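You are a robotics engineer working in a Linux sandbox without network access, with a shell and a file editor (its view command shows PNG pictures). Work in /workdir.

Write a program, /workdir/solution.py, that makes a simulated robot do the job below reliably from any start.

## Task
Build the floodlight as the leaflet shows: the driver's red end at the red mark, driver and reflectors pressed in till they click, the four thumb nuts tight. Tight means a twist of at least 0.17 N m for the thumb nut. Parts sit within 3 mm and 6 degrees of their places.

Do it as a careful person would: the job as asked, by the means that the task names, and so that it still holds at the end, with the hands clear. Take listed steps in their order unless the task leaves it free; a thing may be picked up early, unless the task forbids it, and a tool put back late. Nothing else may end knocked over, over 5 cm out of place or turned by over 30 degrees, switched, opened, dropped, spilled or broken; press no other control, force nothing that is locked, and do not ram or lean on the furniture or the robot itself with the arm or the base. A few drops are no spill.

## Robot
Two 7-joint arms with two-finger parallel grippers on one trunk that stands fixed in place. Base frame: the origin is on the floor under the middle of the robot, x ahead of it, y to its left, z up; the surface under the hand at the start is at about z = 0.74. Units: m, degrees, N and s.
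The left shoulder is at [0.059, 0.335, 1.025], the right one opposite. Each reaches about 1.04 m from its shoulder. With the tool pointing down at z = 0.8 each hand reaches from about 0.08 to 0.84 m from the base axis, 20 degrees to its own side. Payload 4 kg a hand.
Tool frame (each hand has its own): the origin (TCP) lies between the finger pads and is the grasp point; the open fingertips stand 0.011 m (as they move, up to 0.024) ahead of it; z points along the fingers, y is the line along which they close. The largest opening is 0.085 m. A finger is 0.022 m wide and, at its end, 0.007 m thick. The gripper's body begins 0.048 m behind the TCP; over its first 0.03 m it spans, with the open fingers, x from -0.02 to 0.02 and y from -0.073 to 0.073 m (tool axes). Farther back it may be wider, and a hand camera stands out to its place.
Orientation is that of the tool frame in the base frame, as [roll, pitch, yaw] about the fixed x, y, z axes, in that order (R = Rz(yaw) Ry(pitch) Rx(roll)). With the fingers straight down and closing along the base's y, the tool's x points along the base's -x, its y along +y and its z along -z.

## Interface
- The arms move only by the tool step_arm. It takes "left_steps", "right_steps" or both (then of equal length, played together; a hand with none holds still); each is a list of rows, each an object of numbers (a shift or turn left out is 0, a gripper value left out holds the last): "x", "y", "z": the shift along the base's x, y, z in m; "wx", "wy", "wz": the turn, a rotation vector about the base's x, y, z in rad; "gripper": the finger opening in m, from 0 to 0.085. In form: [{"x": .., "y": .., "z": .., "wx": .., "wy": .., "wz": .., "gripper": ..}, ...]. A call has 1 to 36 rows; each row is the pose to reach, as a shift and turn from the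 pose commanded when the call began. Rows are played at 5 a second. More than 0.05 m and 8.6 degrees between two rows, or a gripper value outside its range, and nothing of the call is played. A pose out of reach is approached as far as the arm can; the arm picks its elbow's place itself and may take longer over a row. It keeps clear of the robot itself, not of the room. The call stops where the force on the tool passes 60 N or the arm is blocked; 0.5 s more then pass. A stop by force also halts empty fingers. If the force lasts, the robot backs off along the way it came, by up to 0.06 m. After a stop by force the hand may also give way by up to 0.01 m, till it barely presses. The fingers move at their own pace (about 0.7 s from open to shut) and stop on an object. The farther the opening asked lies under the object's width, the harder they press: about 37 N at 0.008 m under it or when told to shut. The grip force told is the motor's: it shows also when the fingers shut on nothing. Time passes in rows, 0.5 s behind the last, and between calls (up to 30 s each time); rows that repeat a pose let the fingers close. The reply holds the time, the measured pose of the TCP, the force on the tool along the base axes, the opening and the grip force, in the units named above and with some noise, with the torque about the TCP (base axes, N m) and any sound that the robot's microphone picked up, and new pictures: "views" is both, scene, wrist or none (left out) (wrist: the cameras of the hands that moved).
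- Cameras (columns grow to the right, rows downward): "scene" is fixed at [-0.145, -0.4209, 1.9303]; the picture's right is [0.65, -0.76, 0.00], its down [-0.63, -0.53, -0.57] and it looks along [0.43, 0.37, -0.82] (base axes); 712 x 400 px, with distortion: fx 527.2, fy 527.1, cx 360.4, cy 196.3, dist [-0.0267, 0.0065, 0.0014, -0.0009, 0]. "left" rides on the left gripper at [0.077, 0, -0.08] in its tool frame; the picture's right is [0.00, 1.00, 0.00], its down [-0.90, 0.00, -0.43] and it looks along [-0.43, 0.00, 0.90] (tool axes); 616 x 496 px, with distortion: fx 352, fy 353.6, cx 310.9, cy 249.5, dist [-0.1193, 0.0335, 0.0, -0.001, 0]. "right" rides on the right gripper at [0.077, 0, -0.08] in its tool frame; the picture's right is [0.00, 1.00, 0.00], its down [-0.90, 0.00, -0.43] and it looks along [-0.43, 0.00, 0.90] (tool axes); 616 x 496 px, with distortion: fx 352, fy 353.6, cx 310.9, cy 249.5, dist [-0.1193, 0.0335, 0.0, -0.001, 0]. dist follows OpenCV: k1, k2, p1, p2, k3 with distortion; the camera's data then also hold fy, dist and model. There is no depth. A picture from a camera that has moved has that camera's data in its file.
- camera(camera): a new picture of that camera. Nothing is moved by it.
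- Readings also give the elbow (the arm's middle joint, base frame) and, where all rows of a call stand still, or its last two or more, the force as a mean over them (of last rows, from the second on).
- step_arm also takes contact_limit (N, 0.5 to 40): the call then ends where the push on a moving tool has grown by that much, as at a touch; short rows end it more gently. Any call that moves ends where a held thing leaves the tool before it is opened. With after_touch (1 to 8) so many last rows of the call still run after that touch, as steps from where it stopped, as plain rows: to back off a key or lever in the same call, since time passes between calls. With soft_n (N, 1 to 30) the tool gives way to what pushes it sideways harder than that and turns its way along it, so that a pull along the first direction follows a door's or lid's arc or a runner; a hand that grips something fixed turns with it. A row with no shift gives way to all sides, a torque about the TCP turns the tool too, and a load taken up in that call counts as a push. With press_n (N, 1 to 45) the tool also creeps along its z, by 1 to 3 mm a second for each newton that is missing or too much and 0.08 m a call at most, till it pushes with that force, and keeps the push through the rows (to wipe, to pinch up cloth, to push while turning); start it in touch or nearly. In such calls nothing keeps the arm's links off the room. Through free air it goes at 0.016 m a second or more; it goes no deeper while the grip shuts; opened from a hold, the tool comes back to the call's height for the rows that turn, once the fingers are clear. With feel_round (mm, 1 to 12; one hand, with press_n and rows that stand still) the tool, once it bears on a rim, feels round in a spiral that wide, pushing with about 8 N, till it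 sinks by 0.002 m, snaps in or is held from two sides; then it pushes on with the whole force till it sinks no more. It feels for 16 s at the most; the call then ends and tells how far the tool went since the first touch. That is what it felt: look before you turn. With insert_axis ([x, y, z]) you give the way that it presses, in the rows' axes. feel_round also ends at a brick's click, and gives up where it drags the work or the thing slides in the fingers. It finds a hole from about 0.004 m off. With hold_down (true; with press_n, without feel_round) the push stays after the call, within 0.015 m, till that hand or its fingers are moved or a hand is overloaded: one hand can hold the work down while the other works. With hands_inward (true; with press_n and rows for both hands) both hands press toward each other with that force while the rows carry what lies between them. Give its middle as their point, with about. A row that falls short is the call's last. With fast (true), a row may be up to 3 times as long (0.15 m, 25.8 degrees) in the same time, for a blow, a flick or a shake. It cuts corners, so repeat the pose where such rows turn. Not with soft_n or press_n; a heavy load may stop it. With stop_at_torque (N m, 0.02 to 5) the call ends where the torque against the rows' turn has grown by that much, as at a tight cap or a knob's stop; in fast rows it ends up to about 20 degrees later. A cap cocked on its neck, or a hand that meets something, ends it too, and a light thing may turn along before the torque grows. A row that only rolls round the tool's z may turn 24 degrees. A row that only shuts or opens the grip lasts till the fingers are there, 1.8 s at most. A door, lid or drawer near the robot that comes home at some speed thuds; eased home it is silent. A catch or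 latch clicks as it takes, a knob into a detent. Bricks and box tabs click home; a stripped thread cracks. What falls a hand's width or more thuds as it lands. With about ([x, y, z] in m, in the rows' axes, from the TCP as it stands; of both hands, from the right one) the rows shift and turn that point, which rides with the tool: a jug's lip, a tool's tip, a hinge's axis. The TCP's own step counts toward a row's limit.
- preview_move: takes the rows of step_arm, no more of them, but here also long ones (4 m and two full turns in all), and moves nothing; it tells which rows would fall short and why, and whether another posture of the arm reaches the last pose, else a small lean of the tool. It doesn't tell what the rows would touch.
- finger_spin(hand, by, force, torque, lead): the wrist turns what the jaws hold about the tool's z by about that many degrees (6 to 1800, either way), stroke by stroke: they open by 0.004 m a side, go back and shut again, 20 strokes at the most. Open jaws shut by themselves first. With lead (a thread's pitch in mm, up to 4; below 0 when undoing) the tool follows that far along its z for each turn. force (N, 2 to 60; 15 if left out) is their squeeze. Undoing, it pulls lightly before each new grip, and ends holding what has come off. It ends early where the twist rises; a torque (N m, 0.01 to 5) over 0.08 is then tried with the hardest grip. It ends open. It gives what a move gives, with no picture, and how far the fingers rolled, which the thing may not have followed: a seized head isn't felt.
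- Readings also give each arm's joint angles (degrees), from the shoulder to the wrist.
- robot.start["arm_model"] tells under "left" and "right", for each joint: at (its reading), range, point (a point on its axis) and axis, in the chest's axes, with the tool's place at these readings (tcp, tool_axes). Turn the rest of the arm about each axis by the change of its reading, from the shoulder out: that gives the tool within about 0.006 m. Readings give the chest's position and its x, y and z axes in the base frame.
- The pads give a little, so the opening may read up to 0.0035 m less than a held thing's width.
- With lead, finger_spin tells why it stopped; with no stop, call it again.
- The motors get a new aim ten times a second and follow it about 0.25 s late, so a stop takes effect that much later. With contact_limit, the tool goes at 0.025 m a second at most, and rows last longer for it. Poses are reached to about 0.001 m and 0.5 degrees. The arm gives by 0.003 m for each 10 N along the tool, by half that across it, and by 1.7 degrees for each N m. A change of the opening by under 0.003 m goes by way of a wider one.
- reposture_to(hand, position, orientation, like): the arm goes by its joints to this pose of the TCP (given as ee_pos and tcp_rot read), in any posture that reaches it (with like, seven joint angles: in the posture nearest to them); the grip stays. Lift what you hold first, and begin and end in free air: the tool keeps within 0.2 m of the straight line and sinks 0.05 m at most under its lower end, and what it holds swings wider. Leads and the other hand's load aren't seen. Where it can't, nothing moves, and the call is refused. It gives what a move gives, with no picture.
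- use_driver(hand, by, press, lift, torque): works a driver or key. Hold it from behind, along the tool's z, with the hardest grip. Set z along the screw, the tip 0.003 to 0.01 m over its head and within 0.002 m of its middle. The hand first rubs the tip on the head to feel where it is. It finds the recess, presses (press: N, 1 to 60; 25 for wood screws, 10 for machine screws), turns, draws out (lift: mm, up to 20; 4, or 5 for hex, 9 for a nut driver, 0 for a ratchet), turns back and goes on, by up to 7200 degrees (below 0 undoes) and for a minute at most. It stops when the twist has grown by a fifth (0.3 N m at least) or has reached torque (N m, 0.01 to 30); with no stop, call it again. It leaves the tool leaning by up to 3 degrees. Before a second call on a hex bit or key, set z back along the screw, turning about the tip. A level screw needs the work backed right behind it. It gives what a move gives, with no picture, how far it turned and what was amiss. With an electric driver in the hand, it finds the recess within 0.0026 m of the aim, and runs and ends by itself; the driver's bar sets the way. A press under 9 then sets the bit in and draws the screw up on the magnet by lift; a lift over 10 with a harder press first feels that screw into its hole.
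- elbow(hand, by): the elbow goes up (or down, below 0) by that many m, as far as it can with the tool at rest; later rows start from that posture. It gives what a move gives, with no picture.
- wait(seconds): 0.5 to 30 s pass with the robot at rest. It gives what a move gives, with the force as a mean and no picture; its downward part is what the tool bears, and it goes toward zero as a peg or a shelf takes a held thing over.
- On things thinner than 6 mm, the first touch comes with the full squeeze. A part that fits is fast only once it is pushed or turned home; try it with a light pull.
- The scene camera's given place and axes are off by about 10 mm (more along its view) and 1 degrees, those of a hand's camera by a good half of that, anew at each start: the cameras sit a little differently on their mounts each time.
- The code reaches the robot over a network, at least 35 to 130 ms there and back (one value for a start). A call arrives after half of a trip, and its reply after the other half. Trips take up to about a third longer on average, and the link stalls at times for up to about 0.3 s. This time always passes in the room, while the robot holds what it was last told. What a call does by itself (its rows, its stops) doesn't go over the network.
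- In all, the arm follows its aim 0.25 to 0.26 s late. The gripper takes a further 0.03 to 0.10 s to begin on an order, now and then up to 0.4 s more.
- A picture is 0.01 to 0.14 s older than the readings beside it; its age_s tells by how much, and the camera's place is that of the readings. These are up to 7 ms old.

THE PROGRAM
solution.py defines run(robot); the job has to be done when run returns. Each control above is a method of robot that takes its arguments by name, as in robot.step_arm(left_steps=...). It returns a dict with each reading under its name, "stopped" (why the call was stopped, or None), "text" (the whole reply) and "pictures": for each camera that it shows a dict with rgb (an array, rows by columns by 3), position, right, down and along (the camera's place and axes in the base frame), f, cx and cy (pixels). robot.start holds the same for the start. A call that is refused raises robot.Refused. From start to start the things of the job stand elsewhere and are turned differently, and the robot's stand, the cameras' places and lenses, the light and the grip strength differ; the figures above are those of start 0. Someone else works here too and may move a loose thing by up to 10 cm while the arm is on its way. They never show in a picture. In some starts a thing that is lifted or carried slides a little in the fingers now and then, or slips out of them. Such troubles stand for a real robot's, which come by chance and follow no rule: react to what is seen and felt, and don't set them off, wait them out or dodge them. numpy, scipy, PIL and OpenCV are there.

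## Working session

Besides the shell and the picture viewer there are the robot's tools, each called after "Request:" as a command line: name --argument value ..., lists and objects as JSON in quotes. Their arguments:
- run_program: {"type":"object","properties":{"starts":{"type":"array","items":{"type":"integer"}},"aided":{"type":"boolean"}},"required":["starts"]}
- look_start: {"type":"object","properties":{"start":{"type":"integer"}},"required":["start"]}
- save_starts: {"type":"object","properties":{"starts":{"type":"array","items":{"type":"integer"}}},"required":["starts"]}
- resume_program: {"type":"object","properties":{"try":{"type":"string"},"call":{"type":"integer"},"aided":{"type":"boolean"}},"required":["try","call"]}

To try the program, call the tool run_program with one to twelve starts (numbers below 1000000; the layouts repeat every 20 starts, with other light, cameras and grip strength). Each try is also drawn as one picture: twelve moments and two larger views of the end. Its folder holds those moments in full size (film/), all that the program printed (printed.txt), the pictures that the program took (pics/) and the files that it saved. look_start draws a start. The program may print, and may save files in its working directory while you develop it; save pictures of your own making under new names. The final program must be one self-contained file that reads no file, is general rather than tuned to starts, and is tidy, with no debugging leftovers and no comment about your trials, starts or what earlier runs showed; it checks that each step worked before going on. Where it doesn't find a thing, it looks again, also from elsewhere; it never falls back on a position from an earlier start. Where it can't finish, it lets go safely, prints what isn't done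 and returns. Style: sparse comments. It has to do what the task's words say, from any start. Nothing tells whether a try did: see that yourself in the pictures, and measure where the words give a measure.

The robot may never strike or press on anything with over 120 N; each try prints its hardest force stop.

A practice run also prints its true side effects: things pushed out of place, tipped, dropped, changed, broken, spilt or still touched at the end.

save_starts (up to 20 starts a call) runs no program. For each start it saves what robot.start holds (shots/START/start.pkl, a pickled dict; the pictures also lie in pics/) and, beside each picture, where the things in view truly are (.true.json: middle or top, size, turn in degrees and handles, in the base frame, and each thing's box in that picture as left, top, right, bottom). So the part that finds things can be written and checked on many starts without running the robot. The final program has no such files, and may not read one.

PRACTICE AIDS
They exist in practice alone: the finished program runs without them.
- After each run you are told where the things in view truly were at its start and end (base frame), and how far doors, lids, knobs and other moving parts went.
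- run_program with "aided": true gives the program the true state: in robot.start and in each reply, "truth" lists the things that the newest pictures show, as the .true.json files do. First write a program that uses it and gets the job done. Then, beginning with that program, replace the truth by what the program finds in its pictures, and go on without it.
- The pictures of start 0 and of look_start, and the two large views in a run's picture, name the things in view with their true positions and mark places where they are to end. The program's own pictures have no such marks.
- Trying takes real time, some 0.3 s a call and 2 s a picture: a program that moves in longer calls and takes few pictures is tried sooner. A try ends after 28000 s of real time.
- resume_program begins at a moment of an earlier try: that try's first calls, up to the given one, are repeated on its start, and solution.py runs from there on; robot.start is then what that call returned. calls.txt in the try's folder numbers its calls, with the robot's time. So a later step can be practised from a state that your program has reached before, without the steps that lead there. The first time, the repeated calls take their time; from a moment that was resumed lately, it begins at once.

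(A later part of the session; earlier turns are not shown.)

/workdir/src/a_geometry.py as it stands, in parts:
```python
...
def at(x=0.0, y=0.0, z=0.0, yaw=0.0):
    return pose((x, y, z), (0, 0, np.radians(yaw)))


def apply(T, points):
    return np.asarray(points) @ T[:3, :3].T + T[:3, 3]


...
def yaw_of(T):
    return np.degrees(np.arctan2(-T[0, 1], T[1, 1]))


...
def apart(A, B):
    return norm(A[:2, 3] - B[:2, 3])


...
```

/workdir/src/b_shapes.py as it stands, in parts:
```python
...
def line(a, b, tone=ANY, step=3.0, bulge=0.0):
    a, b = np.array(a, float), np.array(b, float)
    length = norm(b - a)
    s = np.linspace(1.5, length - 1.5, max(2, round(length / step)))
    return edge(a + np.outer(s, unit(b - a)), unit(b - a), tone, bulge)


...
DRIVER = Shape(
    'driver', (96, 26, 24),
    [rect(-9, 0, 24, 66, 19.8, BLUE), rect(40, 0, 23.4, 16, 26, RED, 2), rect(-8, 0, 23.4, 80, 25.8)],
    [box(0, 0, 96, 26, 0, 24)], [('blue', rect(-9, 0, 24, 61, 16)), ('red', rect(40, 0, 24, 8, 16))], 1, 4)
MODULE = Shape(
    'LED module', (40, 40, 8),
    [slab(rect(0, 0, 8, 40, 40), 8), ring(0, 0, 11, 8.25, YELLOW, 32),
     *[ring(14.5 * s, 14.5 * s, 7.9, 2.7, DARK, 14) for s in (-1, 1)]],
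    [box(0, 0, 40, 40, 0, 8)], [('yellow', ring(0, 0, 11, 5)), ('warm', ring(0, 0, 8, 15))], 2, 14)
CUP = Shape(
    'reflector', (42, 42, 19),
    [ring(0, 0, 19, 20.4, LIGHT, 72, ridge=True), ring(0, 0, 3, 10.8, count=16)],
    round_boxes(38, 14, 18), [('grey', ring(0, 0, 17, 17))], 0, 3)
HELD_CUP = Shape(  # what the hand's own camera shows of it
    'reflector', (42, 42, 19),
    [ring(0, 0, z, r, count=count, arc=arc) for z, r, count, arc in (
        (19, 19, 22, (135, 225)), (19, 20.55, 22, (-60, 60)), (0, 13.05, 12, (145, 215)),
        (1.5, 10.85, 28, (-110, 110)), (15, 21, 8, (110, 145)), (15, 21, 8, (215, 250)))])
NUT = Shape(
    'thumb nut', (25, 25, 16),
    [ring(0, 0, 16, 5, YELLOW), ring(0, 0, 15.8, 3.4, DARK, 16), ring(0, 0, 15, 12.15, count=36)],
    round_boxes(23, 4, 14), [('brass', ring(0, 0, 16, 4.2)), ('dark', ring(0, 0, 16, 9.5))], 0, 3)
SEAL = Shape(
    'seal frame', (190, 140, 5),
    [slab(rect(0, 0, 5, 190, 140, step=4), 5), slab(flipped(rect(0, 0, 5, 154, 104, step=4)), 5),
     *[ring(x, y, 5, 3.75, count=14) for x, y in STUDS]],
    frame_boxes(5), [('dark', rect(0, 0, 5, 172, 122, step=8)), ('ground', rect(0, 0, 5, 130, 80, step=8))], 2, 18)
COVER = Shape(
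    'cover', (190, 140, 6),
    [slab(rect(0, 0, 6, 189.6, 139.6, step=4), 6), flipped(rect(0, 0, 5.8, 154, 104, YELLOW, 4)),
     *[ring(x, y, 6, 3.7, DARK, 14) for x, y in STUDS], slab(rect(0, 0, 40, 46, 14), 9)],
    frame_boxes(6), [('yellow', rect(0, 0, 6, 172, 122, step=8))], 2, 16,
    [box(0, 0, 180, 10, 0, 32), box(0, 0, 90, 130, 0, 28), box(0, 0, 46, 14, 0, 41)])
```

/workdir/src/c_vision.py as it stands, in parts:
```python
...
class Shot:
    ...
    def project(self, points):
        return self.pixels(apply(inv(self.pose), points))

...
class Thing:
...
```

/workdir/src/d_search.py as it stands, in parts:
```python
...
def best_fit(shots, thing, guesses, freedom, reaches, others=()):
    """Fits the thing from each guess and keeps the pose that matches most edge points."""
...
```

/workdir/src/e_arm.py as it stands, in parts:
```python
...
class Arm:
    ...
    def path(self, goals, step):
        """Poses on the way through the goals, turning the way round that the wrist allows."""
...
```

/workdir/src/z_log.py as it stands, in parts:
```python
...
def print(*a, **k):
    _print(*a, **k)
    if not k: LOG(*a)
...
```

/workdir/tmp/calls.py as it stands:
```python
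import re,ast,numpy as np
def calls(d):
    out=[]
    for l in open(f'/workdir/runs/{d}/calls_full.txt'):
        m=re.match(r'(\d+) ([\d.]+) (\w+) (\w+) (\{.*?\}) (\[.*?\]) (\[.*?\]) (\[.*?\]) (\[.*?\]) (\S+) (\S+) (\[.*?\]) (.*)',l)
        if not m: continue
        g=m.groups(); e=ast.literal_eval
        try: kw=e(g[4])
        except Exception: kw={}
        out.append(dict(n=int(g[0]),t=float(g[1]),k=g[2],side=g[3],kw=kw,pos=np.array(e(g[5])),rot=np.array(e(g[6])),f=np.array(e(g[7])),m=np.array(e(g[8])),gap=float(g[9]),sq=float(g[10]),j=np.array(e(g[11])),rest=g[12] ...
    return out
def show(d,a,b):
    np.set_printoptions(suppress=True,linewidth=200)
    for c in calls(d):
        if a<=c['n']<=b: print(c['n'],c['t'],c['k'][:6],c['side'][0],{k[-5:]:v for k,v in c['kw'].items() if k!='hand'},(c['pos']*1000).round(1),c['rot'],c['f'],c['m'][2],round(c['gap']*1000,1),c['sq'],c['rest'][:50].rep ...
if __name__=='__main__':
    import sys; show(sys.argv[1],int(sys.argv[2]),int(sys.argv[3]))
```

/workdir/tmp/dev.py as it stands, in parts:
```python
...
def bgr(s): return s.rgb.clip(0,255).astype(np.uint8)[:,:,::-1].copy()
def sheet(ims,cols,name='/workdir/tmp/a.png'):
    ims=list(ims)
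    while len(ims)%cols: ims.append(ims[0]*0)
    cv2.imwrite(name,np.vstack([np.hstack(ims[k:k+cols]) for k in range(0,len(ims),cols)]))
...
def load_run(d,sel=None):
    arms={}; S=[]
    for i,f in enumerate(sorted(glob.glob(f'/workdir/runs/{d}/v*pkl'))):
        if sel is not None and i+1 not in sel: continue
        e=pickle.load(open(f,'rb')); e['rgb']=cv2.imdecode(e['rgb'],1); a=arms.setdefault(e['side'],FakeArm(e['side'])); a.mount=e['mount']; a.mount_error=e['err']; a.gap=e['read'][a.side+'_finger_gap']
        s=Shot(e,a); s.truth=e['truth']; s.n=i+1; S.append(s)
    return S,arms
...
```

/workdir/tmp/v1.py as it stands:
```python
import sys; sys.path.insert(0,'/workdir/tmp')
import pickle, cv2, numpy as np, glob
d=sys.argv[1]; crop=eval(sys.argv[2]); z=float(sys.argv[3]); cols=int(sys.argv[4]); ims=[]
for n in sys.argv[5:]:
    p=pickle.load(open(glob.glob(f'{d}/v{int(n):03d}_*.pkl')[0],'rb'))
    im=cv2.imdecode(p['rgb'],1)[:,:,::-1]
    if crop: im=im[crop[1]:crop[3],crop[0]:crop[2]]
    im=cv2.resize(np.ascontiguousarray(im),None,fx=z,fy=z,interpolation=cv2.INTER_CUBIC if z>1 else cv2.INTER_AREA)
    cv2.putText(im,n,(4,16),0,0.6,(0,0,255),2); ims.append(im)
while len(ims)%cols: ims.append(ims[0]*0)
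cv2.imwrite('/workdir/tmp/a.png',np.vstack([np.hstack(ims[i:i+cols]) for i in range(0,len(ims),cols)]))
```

```bash
cd /workdir && python3 - <<'E'
import glob,re,collections
R=collections.defaultdict(list)
for f in sorted(glob.glob('runs/01[3-8]_*/log.txt')):
    cur=None; st=[]
    for l in open(f):
        m=re.match(r'(driver|LED module|reflector|seal frame|cover|thumb nut) ',l)
        if m: cur=m.group(1)
        if l.startswith('     stage'): st.append(l.split(None,1)[1].strip())
        elif l.startswith('  before'):
            R[cur].append((float(st[0].split()[0]),f.split('/')[1],st,l.strip())); st=[]
        else: st=[]
for k,v in R.items():
    v.sort(); print(k,len(v),[x[0] for x in v][:25])
    for x in v[:4]: print('    ',x)
E
```

```text
driver 21 [0.32, 0.55, 0.78, 0.8, 0.81, 0.81, 0.81, 0.81, 0.83, 0.84, 0.84, 0.85, 0.85, 0.85, 0.85, 0.86, 0.87, 0.87, 0.87, 0.89, 0.89]
     (0.32, '018_start20', ['0.32 [ 0.1  0.3 -0.  -0.8  1.4  8.2]', '0.63 [  2.   -1.6  -2.6   0.5 -27.7  -4.7]', '0.78 [ -2.7  -1.5   0.7   3.3 -47.5   3.9]'], 'before 0.78 [ -2.5  -0.4   0.7   5.4 -50.3   4.8]')
     (0.55, '018_start19', ['0.55 [ 0.8  1.3 -0.2 -3.4  2.4  0.1]', '0.78 [ 0.5  1.3 -0.1 -3.  10.1 -1. ]', '0.84 [ 0.8  1.4  0.2 -1.6  1.2 -0.5]'], 'before 0.78 [-0.   0.2 -0.1 -4.1  9.7 -1. ]')
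     (0.78, '017_start6', ['0.78 [-0.1  0.1  0.5 -0.6 -1.1 -0.1]', '0.83 [ 0.7  0.   0.2 -2.2 26.1 -1.8]', '0.88 [ 1.7  0.1  0.7 -1.1 -2.5  0.3]'], 'before 0.88 [ 0.   0.3  0.5  0.5  0.1 -0.3]')
     (0.8, '017_start14', ['0.8 [ 0.6 -0.8  0.1  1.5  4.7  0.2]'], 'before 0.8 [-0.3  0.2 -0.1  0.4  6.3  0.1]')
LED module 61 [0.19, 0.35, 0.89, 0.9, 0.9, 0.92, 0.92, 0.93, 0.93, 0.94, 0.95, 0.95, 0.95, 0.96, 0.96, 0.96, 0.96, 0.96, 0.96, 0.96, 0.96, 0.96, 0.97, 0.97, 0.97]
     (0.19, '017_start8', ['0.19 [-0.2  0.8  0.2  0.6 -0.4  0.7]', '1.0 [ 1.1  1.2  0.8  0.4 -8.3 -2. ]'], 'before 1.0 [ 0.1  0.   0.2  0.9 -5.1 -1.3]')
     (0.35, '017_start8', ['0.35 [ 0.2  1.1  0.9 -0.1 -6.5  2.1]', '1.0 [  1.5   1.3   0.1   0.  -16.3   1.6]'], 'before 1.0 [  0.2   0.1  -0.2  -0.3 -14.6   2.2]')
     (0.89, '017_start6', ['0.89 [ 1.5 -0.3 -0.3  0.3 -3.4 -0.3]'], 'before 0.89 [-0.1 -0.  -0.5  1.  -1.1 -0.9]')
     (0.9, '017_start14', ['0.9 [-0.4  0.4 -1.  -0.3 -0.9  0.9]'], 'before 0.9 [ 0.2  0.  -0.5 -1.  -1.6  0.2]')
reflector 64 [0.04, 0.07, 0.32, 0.33, 0.36, 0.37, 0.39, 0.42, 0.44, 0.44, 0.44, 0.44, 0.44, 0.46, 0.46, 0.46, 0.47, 0.47, 0.48, 0.48, 0.49, 0.49, 0.49, 0.49, 0.49]
     (0.04, '017_start12', ['0.04 [ 0.3  0.1  0.  -0.1  0.1  0. ]', '0.03 [ 0.5 -0.1  0.  -0.   0.1  0. ]', '0.17 [-10.   -0.1   6.8   1.3 251.6   0.3]'], 'before 0.17 [ -9.3   0.5   6.9   1.8 250.5   0.9]')
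     (0.07, '013_start9', ['0.07 [-0.4 -0.1 -0.  -0.  -0.1 -0. ]', '0.08 [-0.6 -0.2  0.   0.  -0.1  0. ]', '0.36 [-12.2  -0.1  -2.1  -0.6 164.6   0.1]'], 'before 0.36 [-11.4   0.1  -2.3  -0.7 161.8   1.9]')
     (0.32, '017_start15', ['0.32 [-0.  -0.3 -0.   0.2 -0.5  0. ]', '0.32 [-0.  -0.9  0.  -0.5 -2.3  0. ]', '0.76 [   3.8   -1.7   -4.9   -3.8 -135.9    0. ]'], 'before 0.76 [   4.4   -0.3   -4.7   -0.6 -136.2    1. ]')
     (0.33, '017_start15', ['0.33 [-0.  -0.3 -0.  -0.2 -0.7 -0. ]', '0.28 [ 0.  -0.9  0.  -1.  -1.8 -0. ]', '0.78 [  1.1  -1.5  -0.5  -4.1 -65.1   0. ]'], 'before 0.78 [  1.4   0.1  -0.5  -1.5 -63.7   1. ]')
seal frame 14 [0.49, 0.52, 0.57, 0.62, 0.69, 0.8, 0.8, 0.8, 0.81, 0.82, 0.83, 0.86, 0.93, 0.95]
     (0.49, '017_start3', ['0.49 [-0.2 -0.4  0.1 -5.4 -1.2  0.9]', '0.78 [ -0.4  -0.7  -1.2 -23.1  22.2  -3. ]', '0.78 [-0.2 -0.5 -6.9 30.3 -3.  -1.5]'], 'before 0.78 [  0.2  -0.3  -1.4 -23.   22.2  -2.5]')
     (0.52, '017_start10', ['0.52 [ -0.1   0.4  -0.  -13.3   5.3   1.4]', '0.65 [  0.4   0.6   0.9 -17.4  -6.3   3.1]', '0.9 [  0.5   0.8  -1.8  -0.2 -31.7   1.6]'], 'before 0.9 [  0.7   0.1  -2.   -1.6 -33.5   0.3]')
     (0.57, '013_start1', ['0.57 [ 0.1 -0.9 -0.1  2.9  0.2  2.7]', '0.84 [ 0.7 -1.2  1.  -3.6 -2.5 -0.7]'], 'before 0.84 [ 1.1 -0.5  1.  -2.7 -2.8 -0.2]')
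     (0.62, '017_start3', ['0.62 [ 0.3 -0.2  0.3 -8.5  9.  -1.2]', '0.76 [ -0.5  -0.4  -0.5 -21.5  13.3  -1.9]', '0.89 [ -0.5  -0.4  -1.1 -29.9  -1.   -1.6]'], 'before 0.89 [  0.2  -0.1  -1.3 -29.5  -2.3  -1.9]')
cover 12 [0.68, 0.71, 0.77, 0.78, 0.79, 0.8, 0.81, 0.84, 0.85, 0.85, 0.86, 0.86]
     (0.68, '017_start13', ['0.68 [0.7 1.  0.1 3.5 1.5 0.9]', '0.68 [0.7 1.1 0.1 2.5 1.6 1.1]', '0.69 [0.7 1.1 0.1 1.6 1.6 1.1]'], 'before 0.68 [ 0.2 -0.1 -0.1  3.2  0.1 -0. ]')
     (0.71, '013_start1', ['0.71 [ 0.1  0.9  0.3  1.7 -1.6 -0.3]', '0.71 [ 0.1  1.   0.3 -0.6 -1.5 -0.1]', '0.72 [ 0.1  1.   0.3 -1.3 -1.5 -0. ]'], 'before 0.71 [ 0.1 -0.2  0.1  2.1 -1.8  0.8]')
     (0.77, '017_start10', ['0.77 [ 0.2 -0.9  0.4 -1.4 -1.2  1.5]', '0.77 [ 0.2 -1.   0.4 -1.2 -1.2  1.5]', '0.77 [ 0.2 -1.   0.4 -0.9 -1.2  1.5]'], 'before 0.77 [ 0.1  0.3  0.1 -0.4 -0.6 -0.1]')
     (0.78, '017_start15', ['0.78 [ 0.2  0.4  0.4  1.7 -3.7  1.3]', '0.83 [ 0.2  0.5  0.4  0.7 -3.8  1.4]', '0.83 [ 0.2  0.5  0.4  0.4 -3.8  1.4]'], 'before 0.78 [ 0.1 -0.2  0.3  1.9 -2.3  0.6]')
thumb nut 74 [0.05, 0.08, 0.33, 0.64, 0.7, 0.74, 0.74, 0.78, 0.78, 0.78, 0.79, 0.79, 0.79, 0.79, 0.8, 0.8, 0.8, 0.8, 0.8, 0.8, 0.82, 0.82, 0.82, 0.82, 0.82]
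     (0.05, '017_start14', ['0.05 [ 0.2  0.1  0.  -0.   0.1 -0. ]', '0.07 [ 0.3  0.1  0.  -0.   0.   0. ]', '0.13 [ -3.5  -1.    5.6   1.3 209.5  -0.5]'], 'before 0.13 [ -2.8  -1.5   6.2  -0.5 208.9  -0.9]')
     (0.08, '018_start19', ['0.08 [ 0.   0.1 -0.  -0.1  0.  -0. ]', '0.08 [ 0.3  0.3  0.  -0.1  0.  -0. ]', '0.16 [ -0.3  -0.1  -3.6  -0.  -46.   -0. ]'], 'before 0.16 [ -1.   -0.2  -3.8  -0.2 -46.2   0.3]')
     (0.33, '017_start8', ['0.33 [ 1.4 -0.1  0.   0.   0.  -0. ]', '0.46 [ 1.9 -0.6  0.   0.  -0.3  0. ]', '0.75 [   6.8   -0.7   -1.4   -1.8 -201.4    0.6]'], 'before 0.75 [   6.7   -0.4   -1.2   -2.6 -203.2    1.2]')
     (0.64, '017_start8', ['0.64 [ 1.1  1.4  0.  -1.1  0.3  0. ]', '0.87 [ 1.2  1.6  0.  -0.3 -0.1  0. ]'], 'before 0.87 [ 0.6 -0.5 -0.2 -2.6  1.9  0.5]')
```

```bash
cd /workdir && ls runs/018_start16/v*.pkl | tail -2; python3 tmp/v1.py runs/018_start16 None 1.5 1 $(ls runs/018_start16/v*.pkl | wc -l)
```

```text
runs/018_start16/v076_right.pkl
runs/018_start16/v077_right.pkl
```

View /workdir/tmp/a.png

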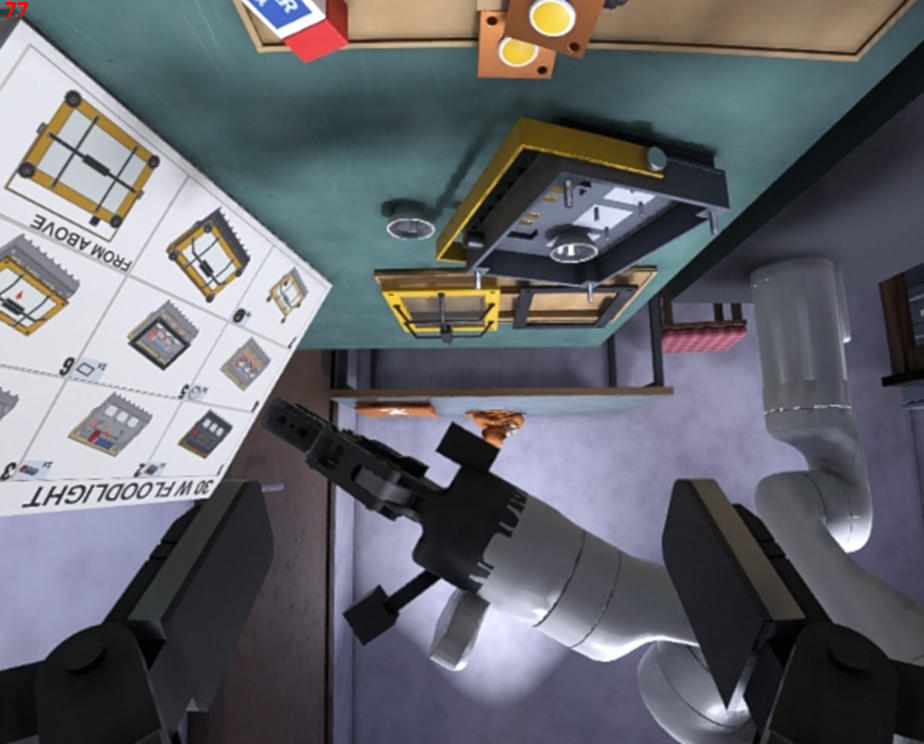

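```bash
cd /workdir && cat > tmp/h1.py <<'E'
import sys; sys.path.insert(0,'/workdir/tmp')
from dev import *
import re,ast
l=[x for x in open('/workdir/runs/018_start16/log.txt') if x.startswith('lean')][0]
T=np.array(ast.literal_eval(re.search(r'\[\[.*\]\]',l).group(0)))
S,arms=load_run('018_start16',[77]); s=S[0]
xs=np.arange(120,-120,-.33); zs=np.arange(-330,40,.33)
P=np.stack(np.broadcast_arrays(xs[:,None],0,zs[None]),-1)*1e-3
uv=s.project(apply(T,P))
im=cv2.remap(bgr(s),uv.astype(np.float32),None,cv2.INTER_CUBIC)
im=(255*(im/255.)**.6).astype(np.uint8)
for x in range(-100,101,20):
    r=int((120-x)/.33); cv2.line(im,(0,r),(im.shape[1],r),(0,255,255),1); cv2.putText(im,str(x),(0,r-2),0,.45,(0,0,255),1)
for z in range(-320,41,20):
    c=int((z+330)/.33); cv2.line(im,(c,0),(c,im.shape[0]),(0,255,255),1); cv2.putText(im,str(z),(c+1,12),0,.45,(0,0,255),1)
cv2.imwrite('/workdir/tmp/a.png',im)
E
python3 tmp/h1.py
```

```text
(no output)
```

View /workdir/tmp/a.png

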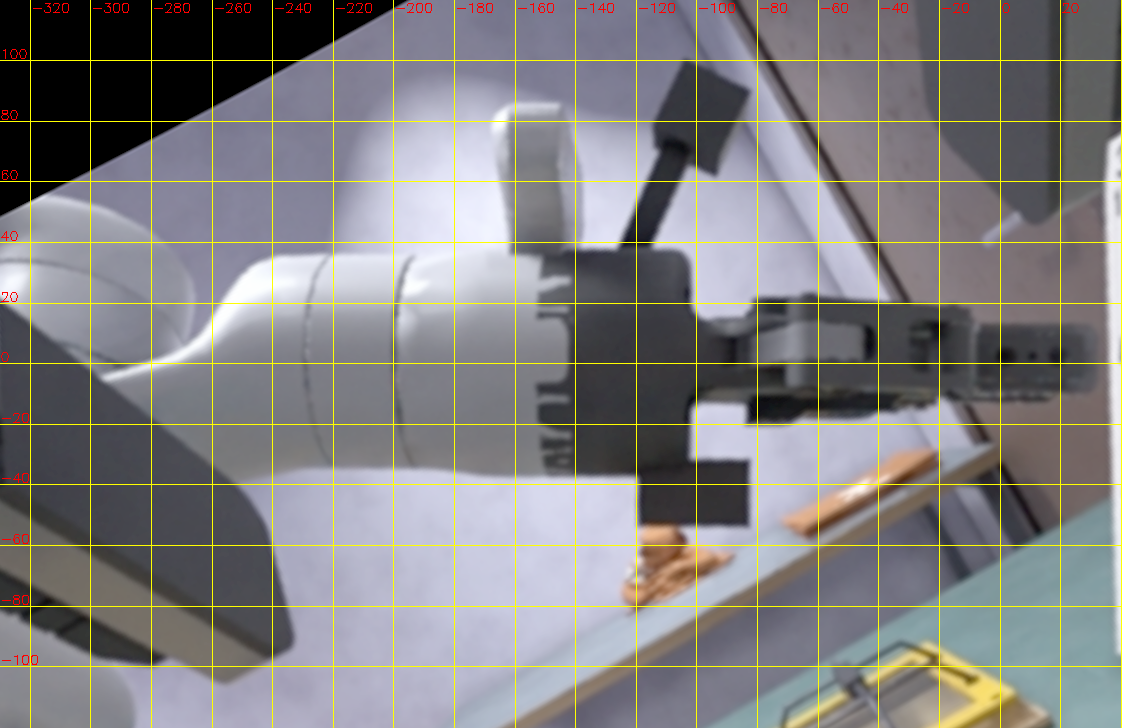

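```bash
cd /workdir && cat > tmp/b1.py <<'E'
import sys; sys.path.insert(0,'/workdir/tmp')
import dev
from dev import *
import re
dev.LOG=lambda *a:None
SH={'driver':DRIVER,'LED module':MODULE,'reflector':CUP,'seal frame':SEAL,'cover':COVER,'thumb nut':NUT}
out={}
for f in sorted(glob.glob('/workdir/runs/01[378]_*/log.txt')):
    d=f.split('/')[3]; cur=n=p=None
    for l in open(f):
        m=re.match(r'(driver|LED module|reflector|seal frame|cover|thumb nut) ',l)
        if m: cur=m.group(1); n=None
        m=re.match(r'   cand .*? [\d.]+ (\d+) \[',l)
        if m: n=int(m.group(1))
        m=re.match(r'  seen [\d.]+ \d+ \[(.*?)\] (\S+) tilt (\S+)',l)
        if m: p=np.array(m.group(1).split(),float)/1000; yaw=float(m.group(2)); tilt=float(m.group(3))
        if l.startswith('  before') and n and tilt<5 and cur in('reflector','thumb nut'):
            s=load_run(d,[n+1])[0][0]; row=[]
            for sh in ([CUP,HELD_CUP] if cur=='reflector' else [NUT]):
                g=at(*p,yaw_of(s.tool)); t=Thing(sh,g)
                share,pts=best_fit([s],t,[g],(2,2,2,2,2,1),(2,1.5,1,.7))
                row+= [round(share,2),pts,round(apart(g,t.pose)*1000,1)]
            out.setdefault(cur,[]).append((row,d,n+1,l.split()[1])); n=None
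for k,v in out.items():
    v.sort(); print(k,len(v))
    for x in v[:10]: print('  ',x)
    print([x[0][2] for x in v])
    if k=='reflector': print(sorted(x[0][3] for x in v),[x[0][5] for x in v])
E
python3 tmp/b1.py | sed 's/np.float64//g' | cut -c1-700
```

```text
reflector 64
   ([(0.0), 0, (0.0), (0.03), 3, (0.6)], '017_start12', 79, '0.17')
   ([(0.0), 0, (0.0), (0.11), 11, (0.4)], '013_start9', 63, '0.36')
   ([(0.65), 47, (0.9), (0.86), 86, (0.6)], '017_start13', 63, '0.67')
   ([(0.74), 53, (0.5), (0.83), 83, (0.7)], '017_start12', 61, '0.73')
   ([(0.75), 54, (0.7), (0.89), 89, (1.2)], '018_start21', 25, '0.76')
   ([(0.75), 54, (0.8), (0.82), 82, (0.8)], '018_start16', 37, '0.86')
   ([(0.75), 54, (1.1), (0.82), 82, (0.8)], '017_start3', 61, '0.78')
   ([(0.75), 54, (1.5), (0.79), 79, (0.6)], '017_start3', 70, '0.74')
   ([(0.76), 55, (0.5), (0.79), 79, (0.2)], '018_start19', 31, '0.72')
   ([(0.79), 57, (0.1), (0.73), 73, (0.5)], '017_start13', 72, '0.85')
[(0.0), (0.0), (0.9), (0.5), (0.7), (0.8), (1.1), (1.5), (0.5), (0.1), (0.2), (0.2), (0.7), (0.4), (0.4), (0.5), (0.7), (0.6), (0.3), (0.6), (0.2), (0.2), (0.2), (0.1), (0.4), (0.3), (0.4), (0.5), (0.3), (0.6), (0.1), (0.3), (0.5), (0.5), (0.1), (0.2), (0.3), (0.3), (0.4), (0.5), (0.6), (0.2), (0.2), (0.3), (0.3), (0.4), (0.4), (0.5), (0.8), (0.1), (0.1), (0.1), (0.1), (0.2), (0.3), (0.3), (0.3), (0.3), (0.4), (0.4), (0.4), (0.5), (0.5), (0.9)]
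[(0.03), (0.11), (0.57), (0.57), (0.67), (0.67), (0.68), (0.69), (0.7), (0.7), (0.71), (0.72), (0.72), (0.73), (0.73), (0.74), (0.74), (0.75), (0.75), (0.75), (0.75), (0.75), (0.76), (0.77), (0.77), (0.77), (0.77), (0.77), (0.79), (0.79), (0.79), (0.8), (0.8), (0.81), (0.82), (0.82), (0.82), (0.82), (0.83), (0.83), (0.84), (0.85), (0.85), (0.85), (0.85), (0.86), (0.86), (0.87), (0.87), (0.87), (0.88), (0.89), (0.89), (0.89), (0.89), (0.9), (0.9), (0.91), (0.91), (0.91), (0.92), (0.92), (0.93), (0.94)] [(0.6), (0.4), (0.6), (0.7), (1.2), (0.8), (0.8), (0.6), (0.2), (0.5), (0.5), (0.2), (1.1), (0.6), (0.3), (0.3), (1.8), (0.7), (1.1), (0.3), (0.2), (0.6), (1.0), (0.8), (0.4), (0.8), (1.1), (0.
thumb nut 72
   ([(0.05), 4, (0.5)], '017_start14', 106, '0.13')
   ([(0.07), 5, (0.1)], '018_start19', 34, '0.16')
   ([(0.54), 41, (2.1)], '017_start8', 139, '0.75')
   ([(0.79), 60, (0.3)], '018_start18', 52, '0.8')
   ([(0.8), 61, (0.1)], '013_start1', 158, '0.78')
   ([(0.8), 61, (0.2)], '017_start13', 171, '0.78')
   ([(0.8), 61, (0.3)], '017_start3', 132, '0.83')
   ([(0.82), 62, (0.2)], '018_start18', 31, '0.78')
   ([(0.82), 62, (0.4)], '013_start4', 136, '0.8')
   ([(0.82), 62, (0.5)], '013_start4', 111, '0.8')
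[(0.5), (0.1), (2.1), (0.3), (0.1), (0.2), (0.3), (0.2), (0.4), (0.5), (0.1), (0.1), (0.5), (0.6), (0.3), (0.5), (0.6), (0.6), (0.7), (0.7), (0.8), (0.2), (0.3), (0.3), (0.3), (0.4), (0.4), (0.6), (0.7), (0.7), (0.7), (0.2), (0.3), (0.5), (0.7), (0.7), (0.8), (0.9), (1.0), (0.1), (0.3), (0.3), (0.3), (0.3), (0.4), (0.6), (0.7), (0.9), (1.0), (0.0), (0.1), (0.2), (0.3), (0.5), (0.5), (0.7), (0.9), (1.1), (0.3), (0.3), (0.3), (0.4), (0.7), (0.2), (0.3), (0.4), (0.5), (0.7), (0.8), (0.7), (0.9), (0.4)]
```

```bash
cd /workdir && cat > tmp/f1.py <<'E'
import sys; sys.path.insert(0,'/workdir/tmp')
import dev
from dev import *
import re,ast
dev.LOG=lambda *a:None
def fallen():
    out=[]
    for f in sorted(glob.glob('/workdir/runs/018_*/log.txt')):
        for l in open(f):
            m=re.match(r'FALLEN (.*?) (\[.*?\]) (\S+) (\S+) (\[.*?\]) (\d+)',l)
            if m: out.append(dict(d=f.split('/')[3],name=m.group(1),c=np.array(ast.literal_eval(m.group(2))),yaw=float(m.group(3)),tilt=float(m.group(4)),z=ast.literal_eval(m.group(5)),n=int(m.group(6))))
    return out
if __name__=='__main__':
    ims=[]
    for t in fallen():
        if t['tilt']>float(sys.argv[1]) and t['tilt']<=float(sys.argv[2]):
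            for s in load_run(t['d'],range(t['n'],t['n']+3))[0]:
                im=cv2.resize(cv2.getRectSubPix(bgr(s),(110,110),tuple(s.project(t['c']))),None,fx=2.2,fy=2.2,interpolation=cv2.INTER_CUBIC)
                cv2.putText(im,f"{t['d'][-2:]} {s.n} {t['tilt']:.0f}",(2,14),0,.5,(0,0,255),1); ims.append(im)
    sheet(ims,6)
E
python3 tmp/f1.py 40 180
```

```text
(no output)
```

View /workdir/tmp/a.png

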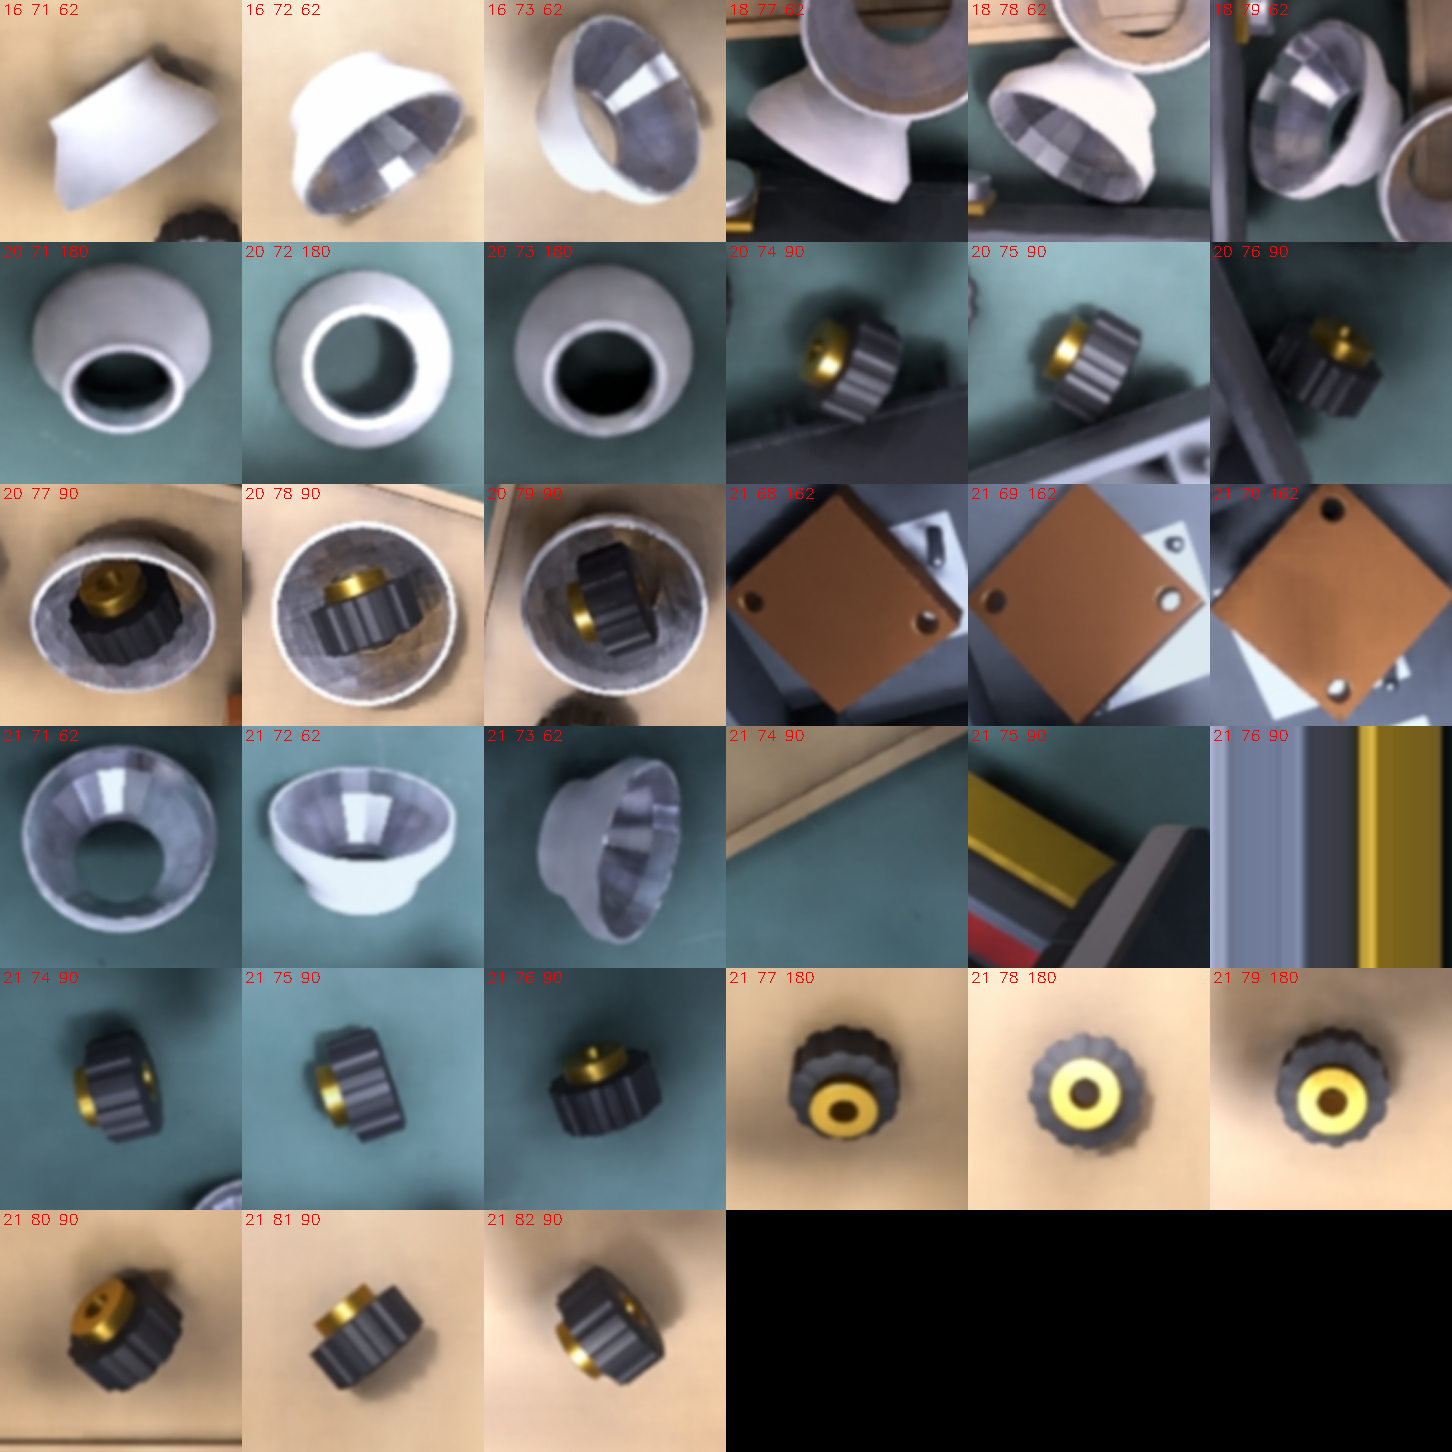

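```bash
cd /workdir && grep -l -E "left the tool|lost its part" runs/0*/log.txt; for d in 017_start10 017_start11; do n=$(grep -m1 "left the tool" runs/$d/calls_full.txt | cut -d' ' -f1); echo $d $n; python3 tmp/calls.py $d $((n-4)) $((n+2)) | cut -c1-200; grep -n -m1 -B3 -A3 "lost its" runs/$d/log.txt | cut -c1-200; done
```

```text
runs/017_start10/log.txt
runs/017_start11/log.txt
runs/018_start17/log.txt
017_start10 433
429 882.3 step_a l {'steps': 3} [ 339.  -117.3  774.1] [-179.9    0.3 -119.6] [ 0.7 -0.9 -0.5] -0.02 36.4 0.1 
430 883.9 step_a l {'steps': 3} [ 339.  -117.3  774. ] [-179.9    0.3 -119.6] [-0.4 -0.5  0.4] 0.03 24.6 21.5 
431 889.4 step_a l {'steps': 24, 'limit': 7} [ 338.7 -117.4  793.7] [-179.9    0.3 -119.6] [ 0.5 -0.1  0. ] -0.03 24.6 21.5 
433 892.4 step_a l {'steps': 21} [347.4  28.6 874.2] [-179.8    0.2  -97.6] [ 0.2 -0.3  0.1] -0.01 14.8 0.1 stopped in row 12 (left hand): the held thing left
434 894.0 wait r {'conds': 1} [ 319.2 -593.3 1059.4] [179.9  -0.3  74.9] [-0.9  0.4  0.4] -0.01 49.6 0.0 
435 896.2 step_a l {'steps': 8} [345.1  26.5 894.1] [-179.8    0.   -97.9] [ 1.   0.2 -0.4] 0.02 14.8 0.1 
362-     stage 0.83 [ 1.  -0.4  0.   0.3  0.2 -0. ]
363-  held 118 0.83 [ 1.  -0.4  0.   0.3  0.2 -0. ] ('true err', array([-0.5, -0.1,  0.2]), -161.0, 0, [0.766, 0.782])
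364-  !! 433 stopped in row 12 (left hand): the held thing left the tool; the commanded pose is now the measured one ['heard: thud', 'stopped in row 12 (left hand): the held thing left the tool; the c
365:Looking again: the left hand lost its part.
366-   cand housing 0.77 123 [413.1 165.8 740.6] 0.88 869 0.83 True
367-  housing 0.78 3177 [-0.   0.1 -0.5  0.1 -0.   1.8]
368-   cand thumb nut 1.19 122 [394.3  22.5 740.8] 0.92 70 1.0 True
017_start11 92
88 170.3 step_a l {'steps': 3} [ 445.5 -113.9  778.7] [179.9   0.  -89.8] [-0.4 -0.2  0.2] 0.0 52.0 0.0 
89 171.7 step_a l {'steps': 3} [ 445.8 -114.4  778.9] [179.9   0.  -89.8] [-1.3 -1.2  0.4] 0.0 40.0 27.2 
90 177.1 step_a l {'steps': 24, 'limit': 7} [ 445.1 -113.8  798.2] [179.9   0.  -89.8] [-0.2  0.  -0.8] 0.0 40.0 27.2 
92 179.2 step_a l {'steps': 16} [424.6 -25.4 842. ] [-179.9    0.   -89.2] [1.8 1.8 0. ] 0.04 30.1 0.1 stopped in row 8 (left hand): the held thing left 
93 180.8 wait r {'conds': 1} [ 315.1 -593.  1059.4] [180.   -0.4  75. ] [-0.7 -0.3 -0.3] -0.02 85.0 0.0 
94 183.0 step_a l {'steps': 8} [423.4 -28.4 862.4] [180.   -0.1 -89.3] [ 1.1  0.4 -0.8] 0.01 30.1 0.0 
107-     stage 0.97 [ 1.2  0.3 -0.4  1.9  1.   1.5]
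108-  held 35 0.97 [ 1.2  0.3 -0.4  1.9  1.   1.5] ('true err', array([0.6, 1. , 0.1]), -90.0, 0, [0.773, 0.784])
109-  !! 92 stopped in row 8 (left hand): the held thing left the tool; the commanded pose is now the measured one ['stopped in row 8 (left hand): the held thing left the tool; the commanded pose is n
110:Looking again: the left hand lost its part.
111-   cand housing 1.16 39 [390.8 124.4 740.5] 0.92 712 1.0 True
112-  housing 0.88 2987 [ 0.3 -0.1 -0.2  0.6 -0.4  0.1]
113-   cand LED module 1.21 46 [448.1 -43.7 753.4] 0.93 104 1.0 True
```

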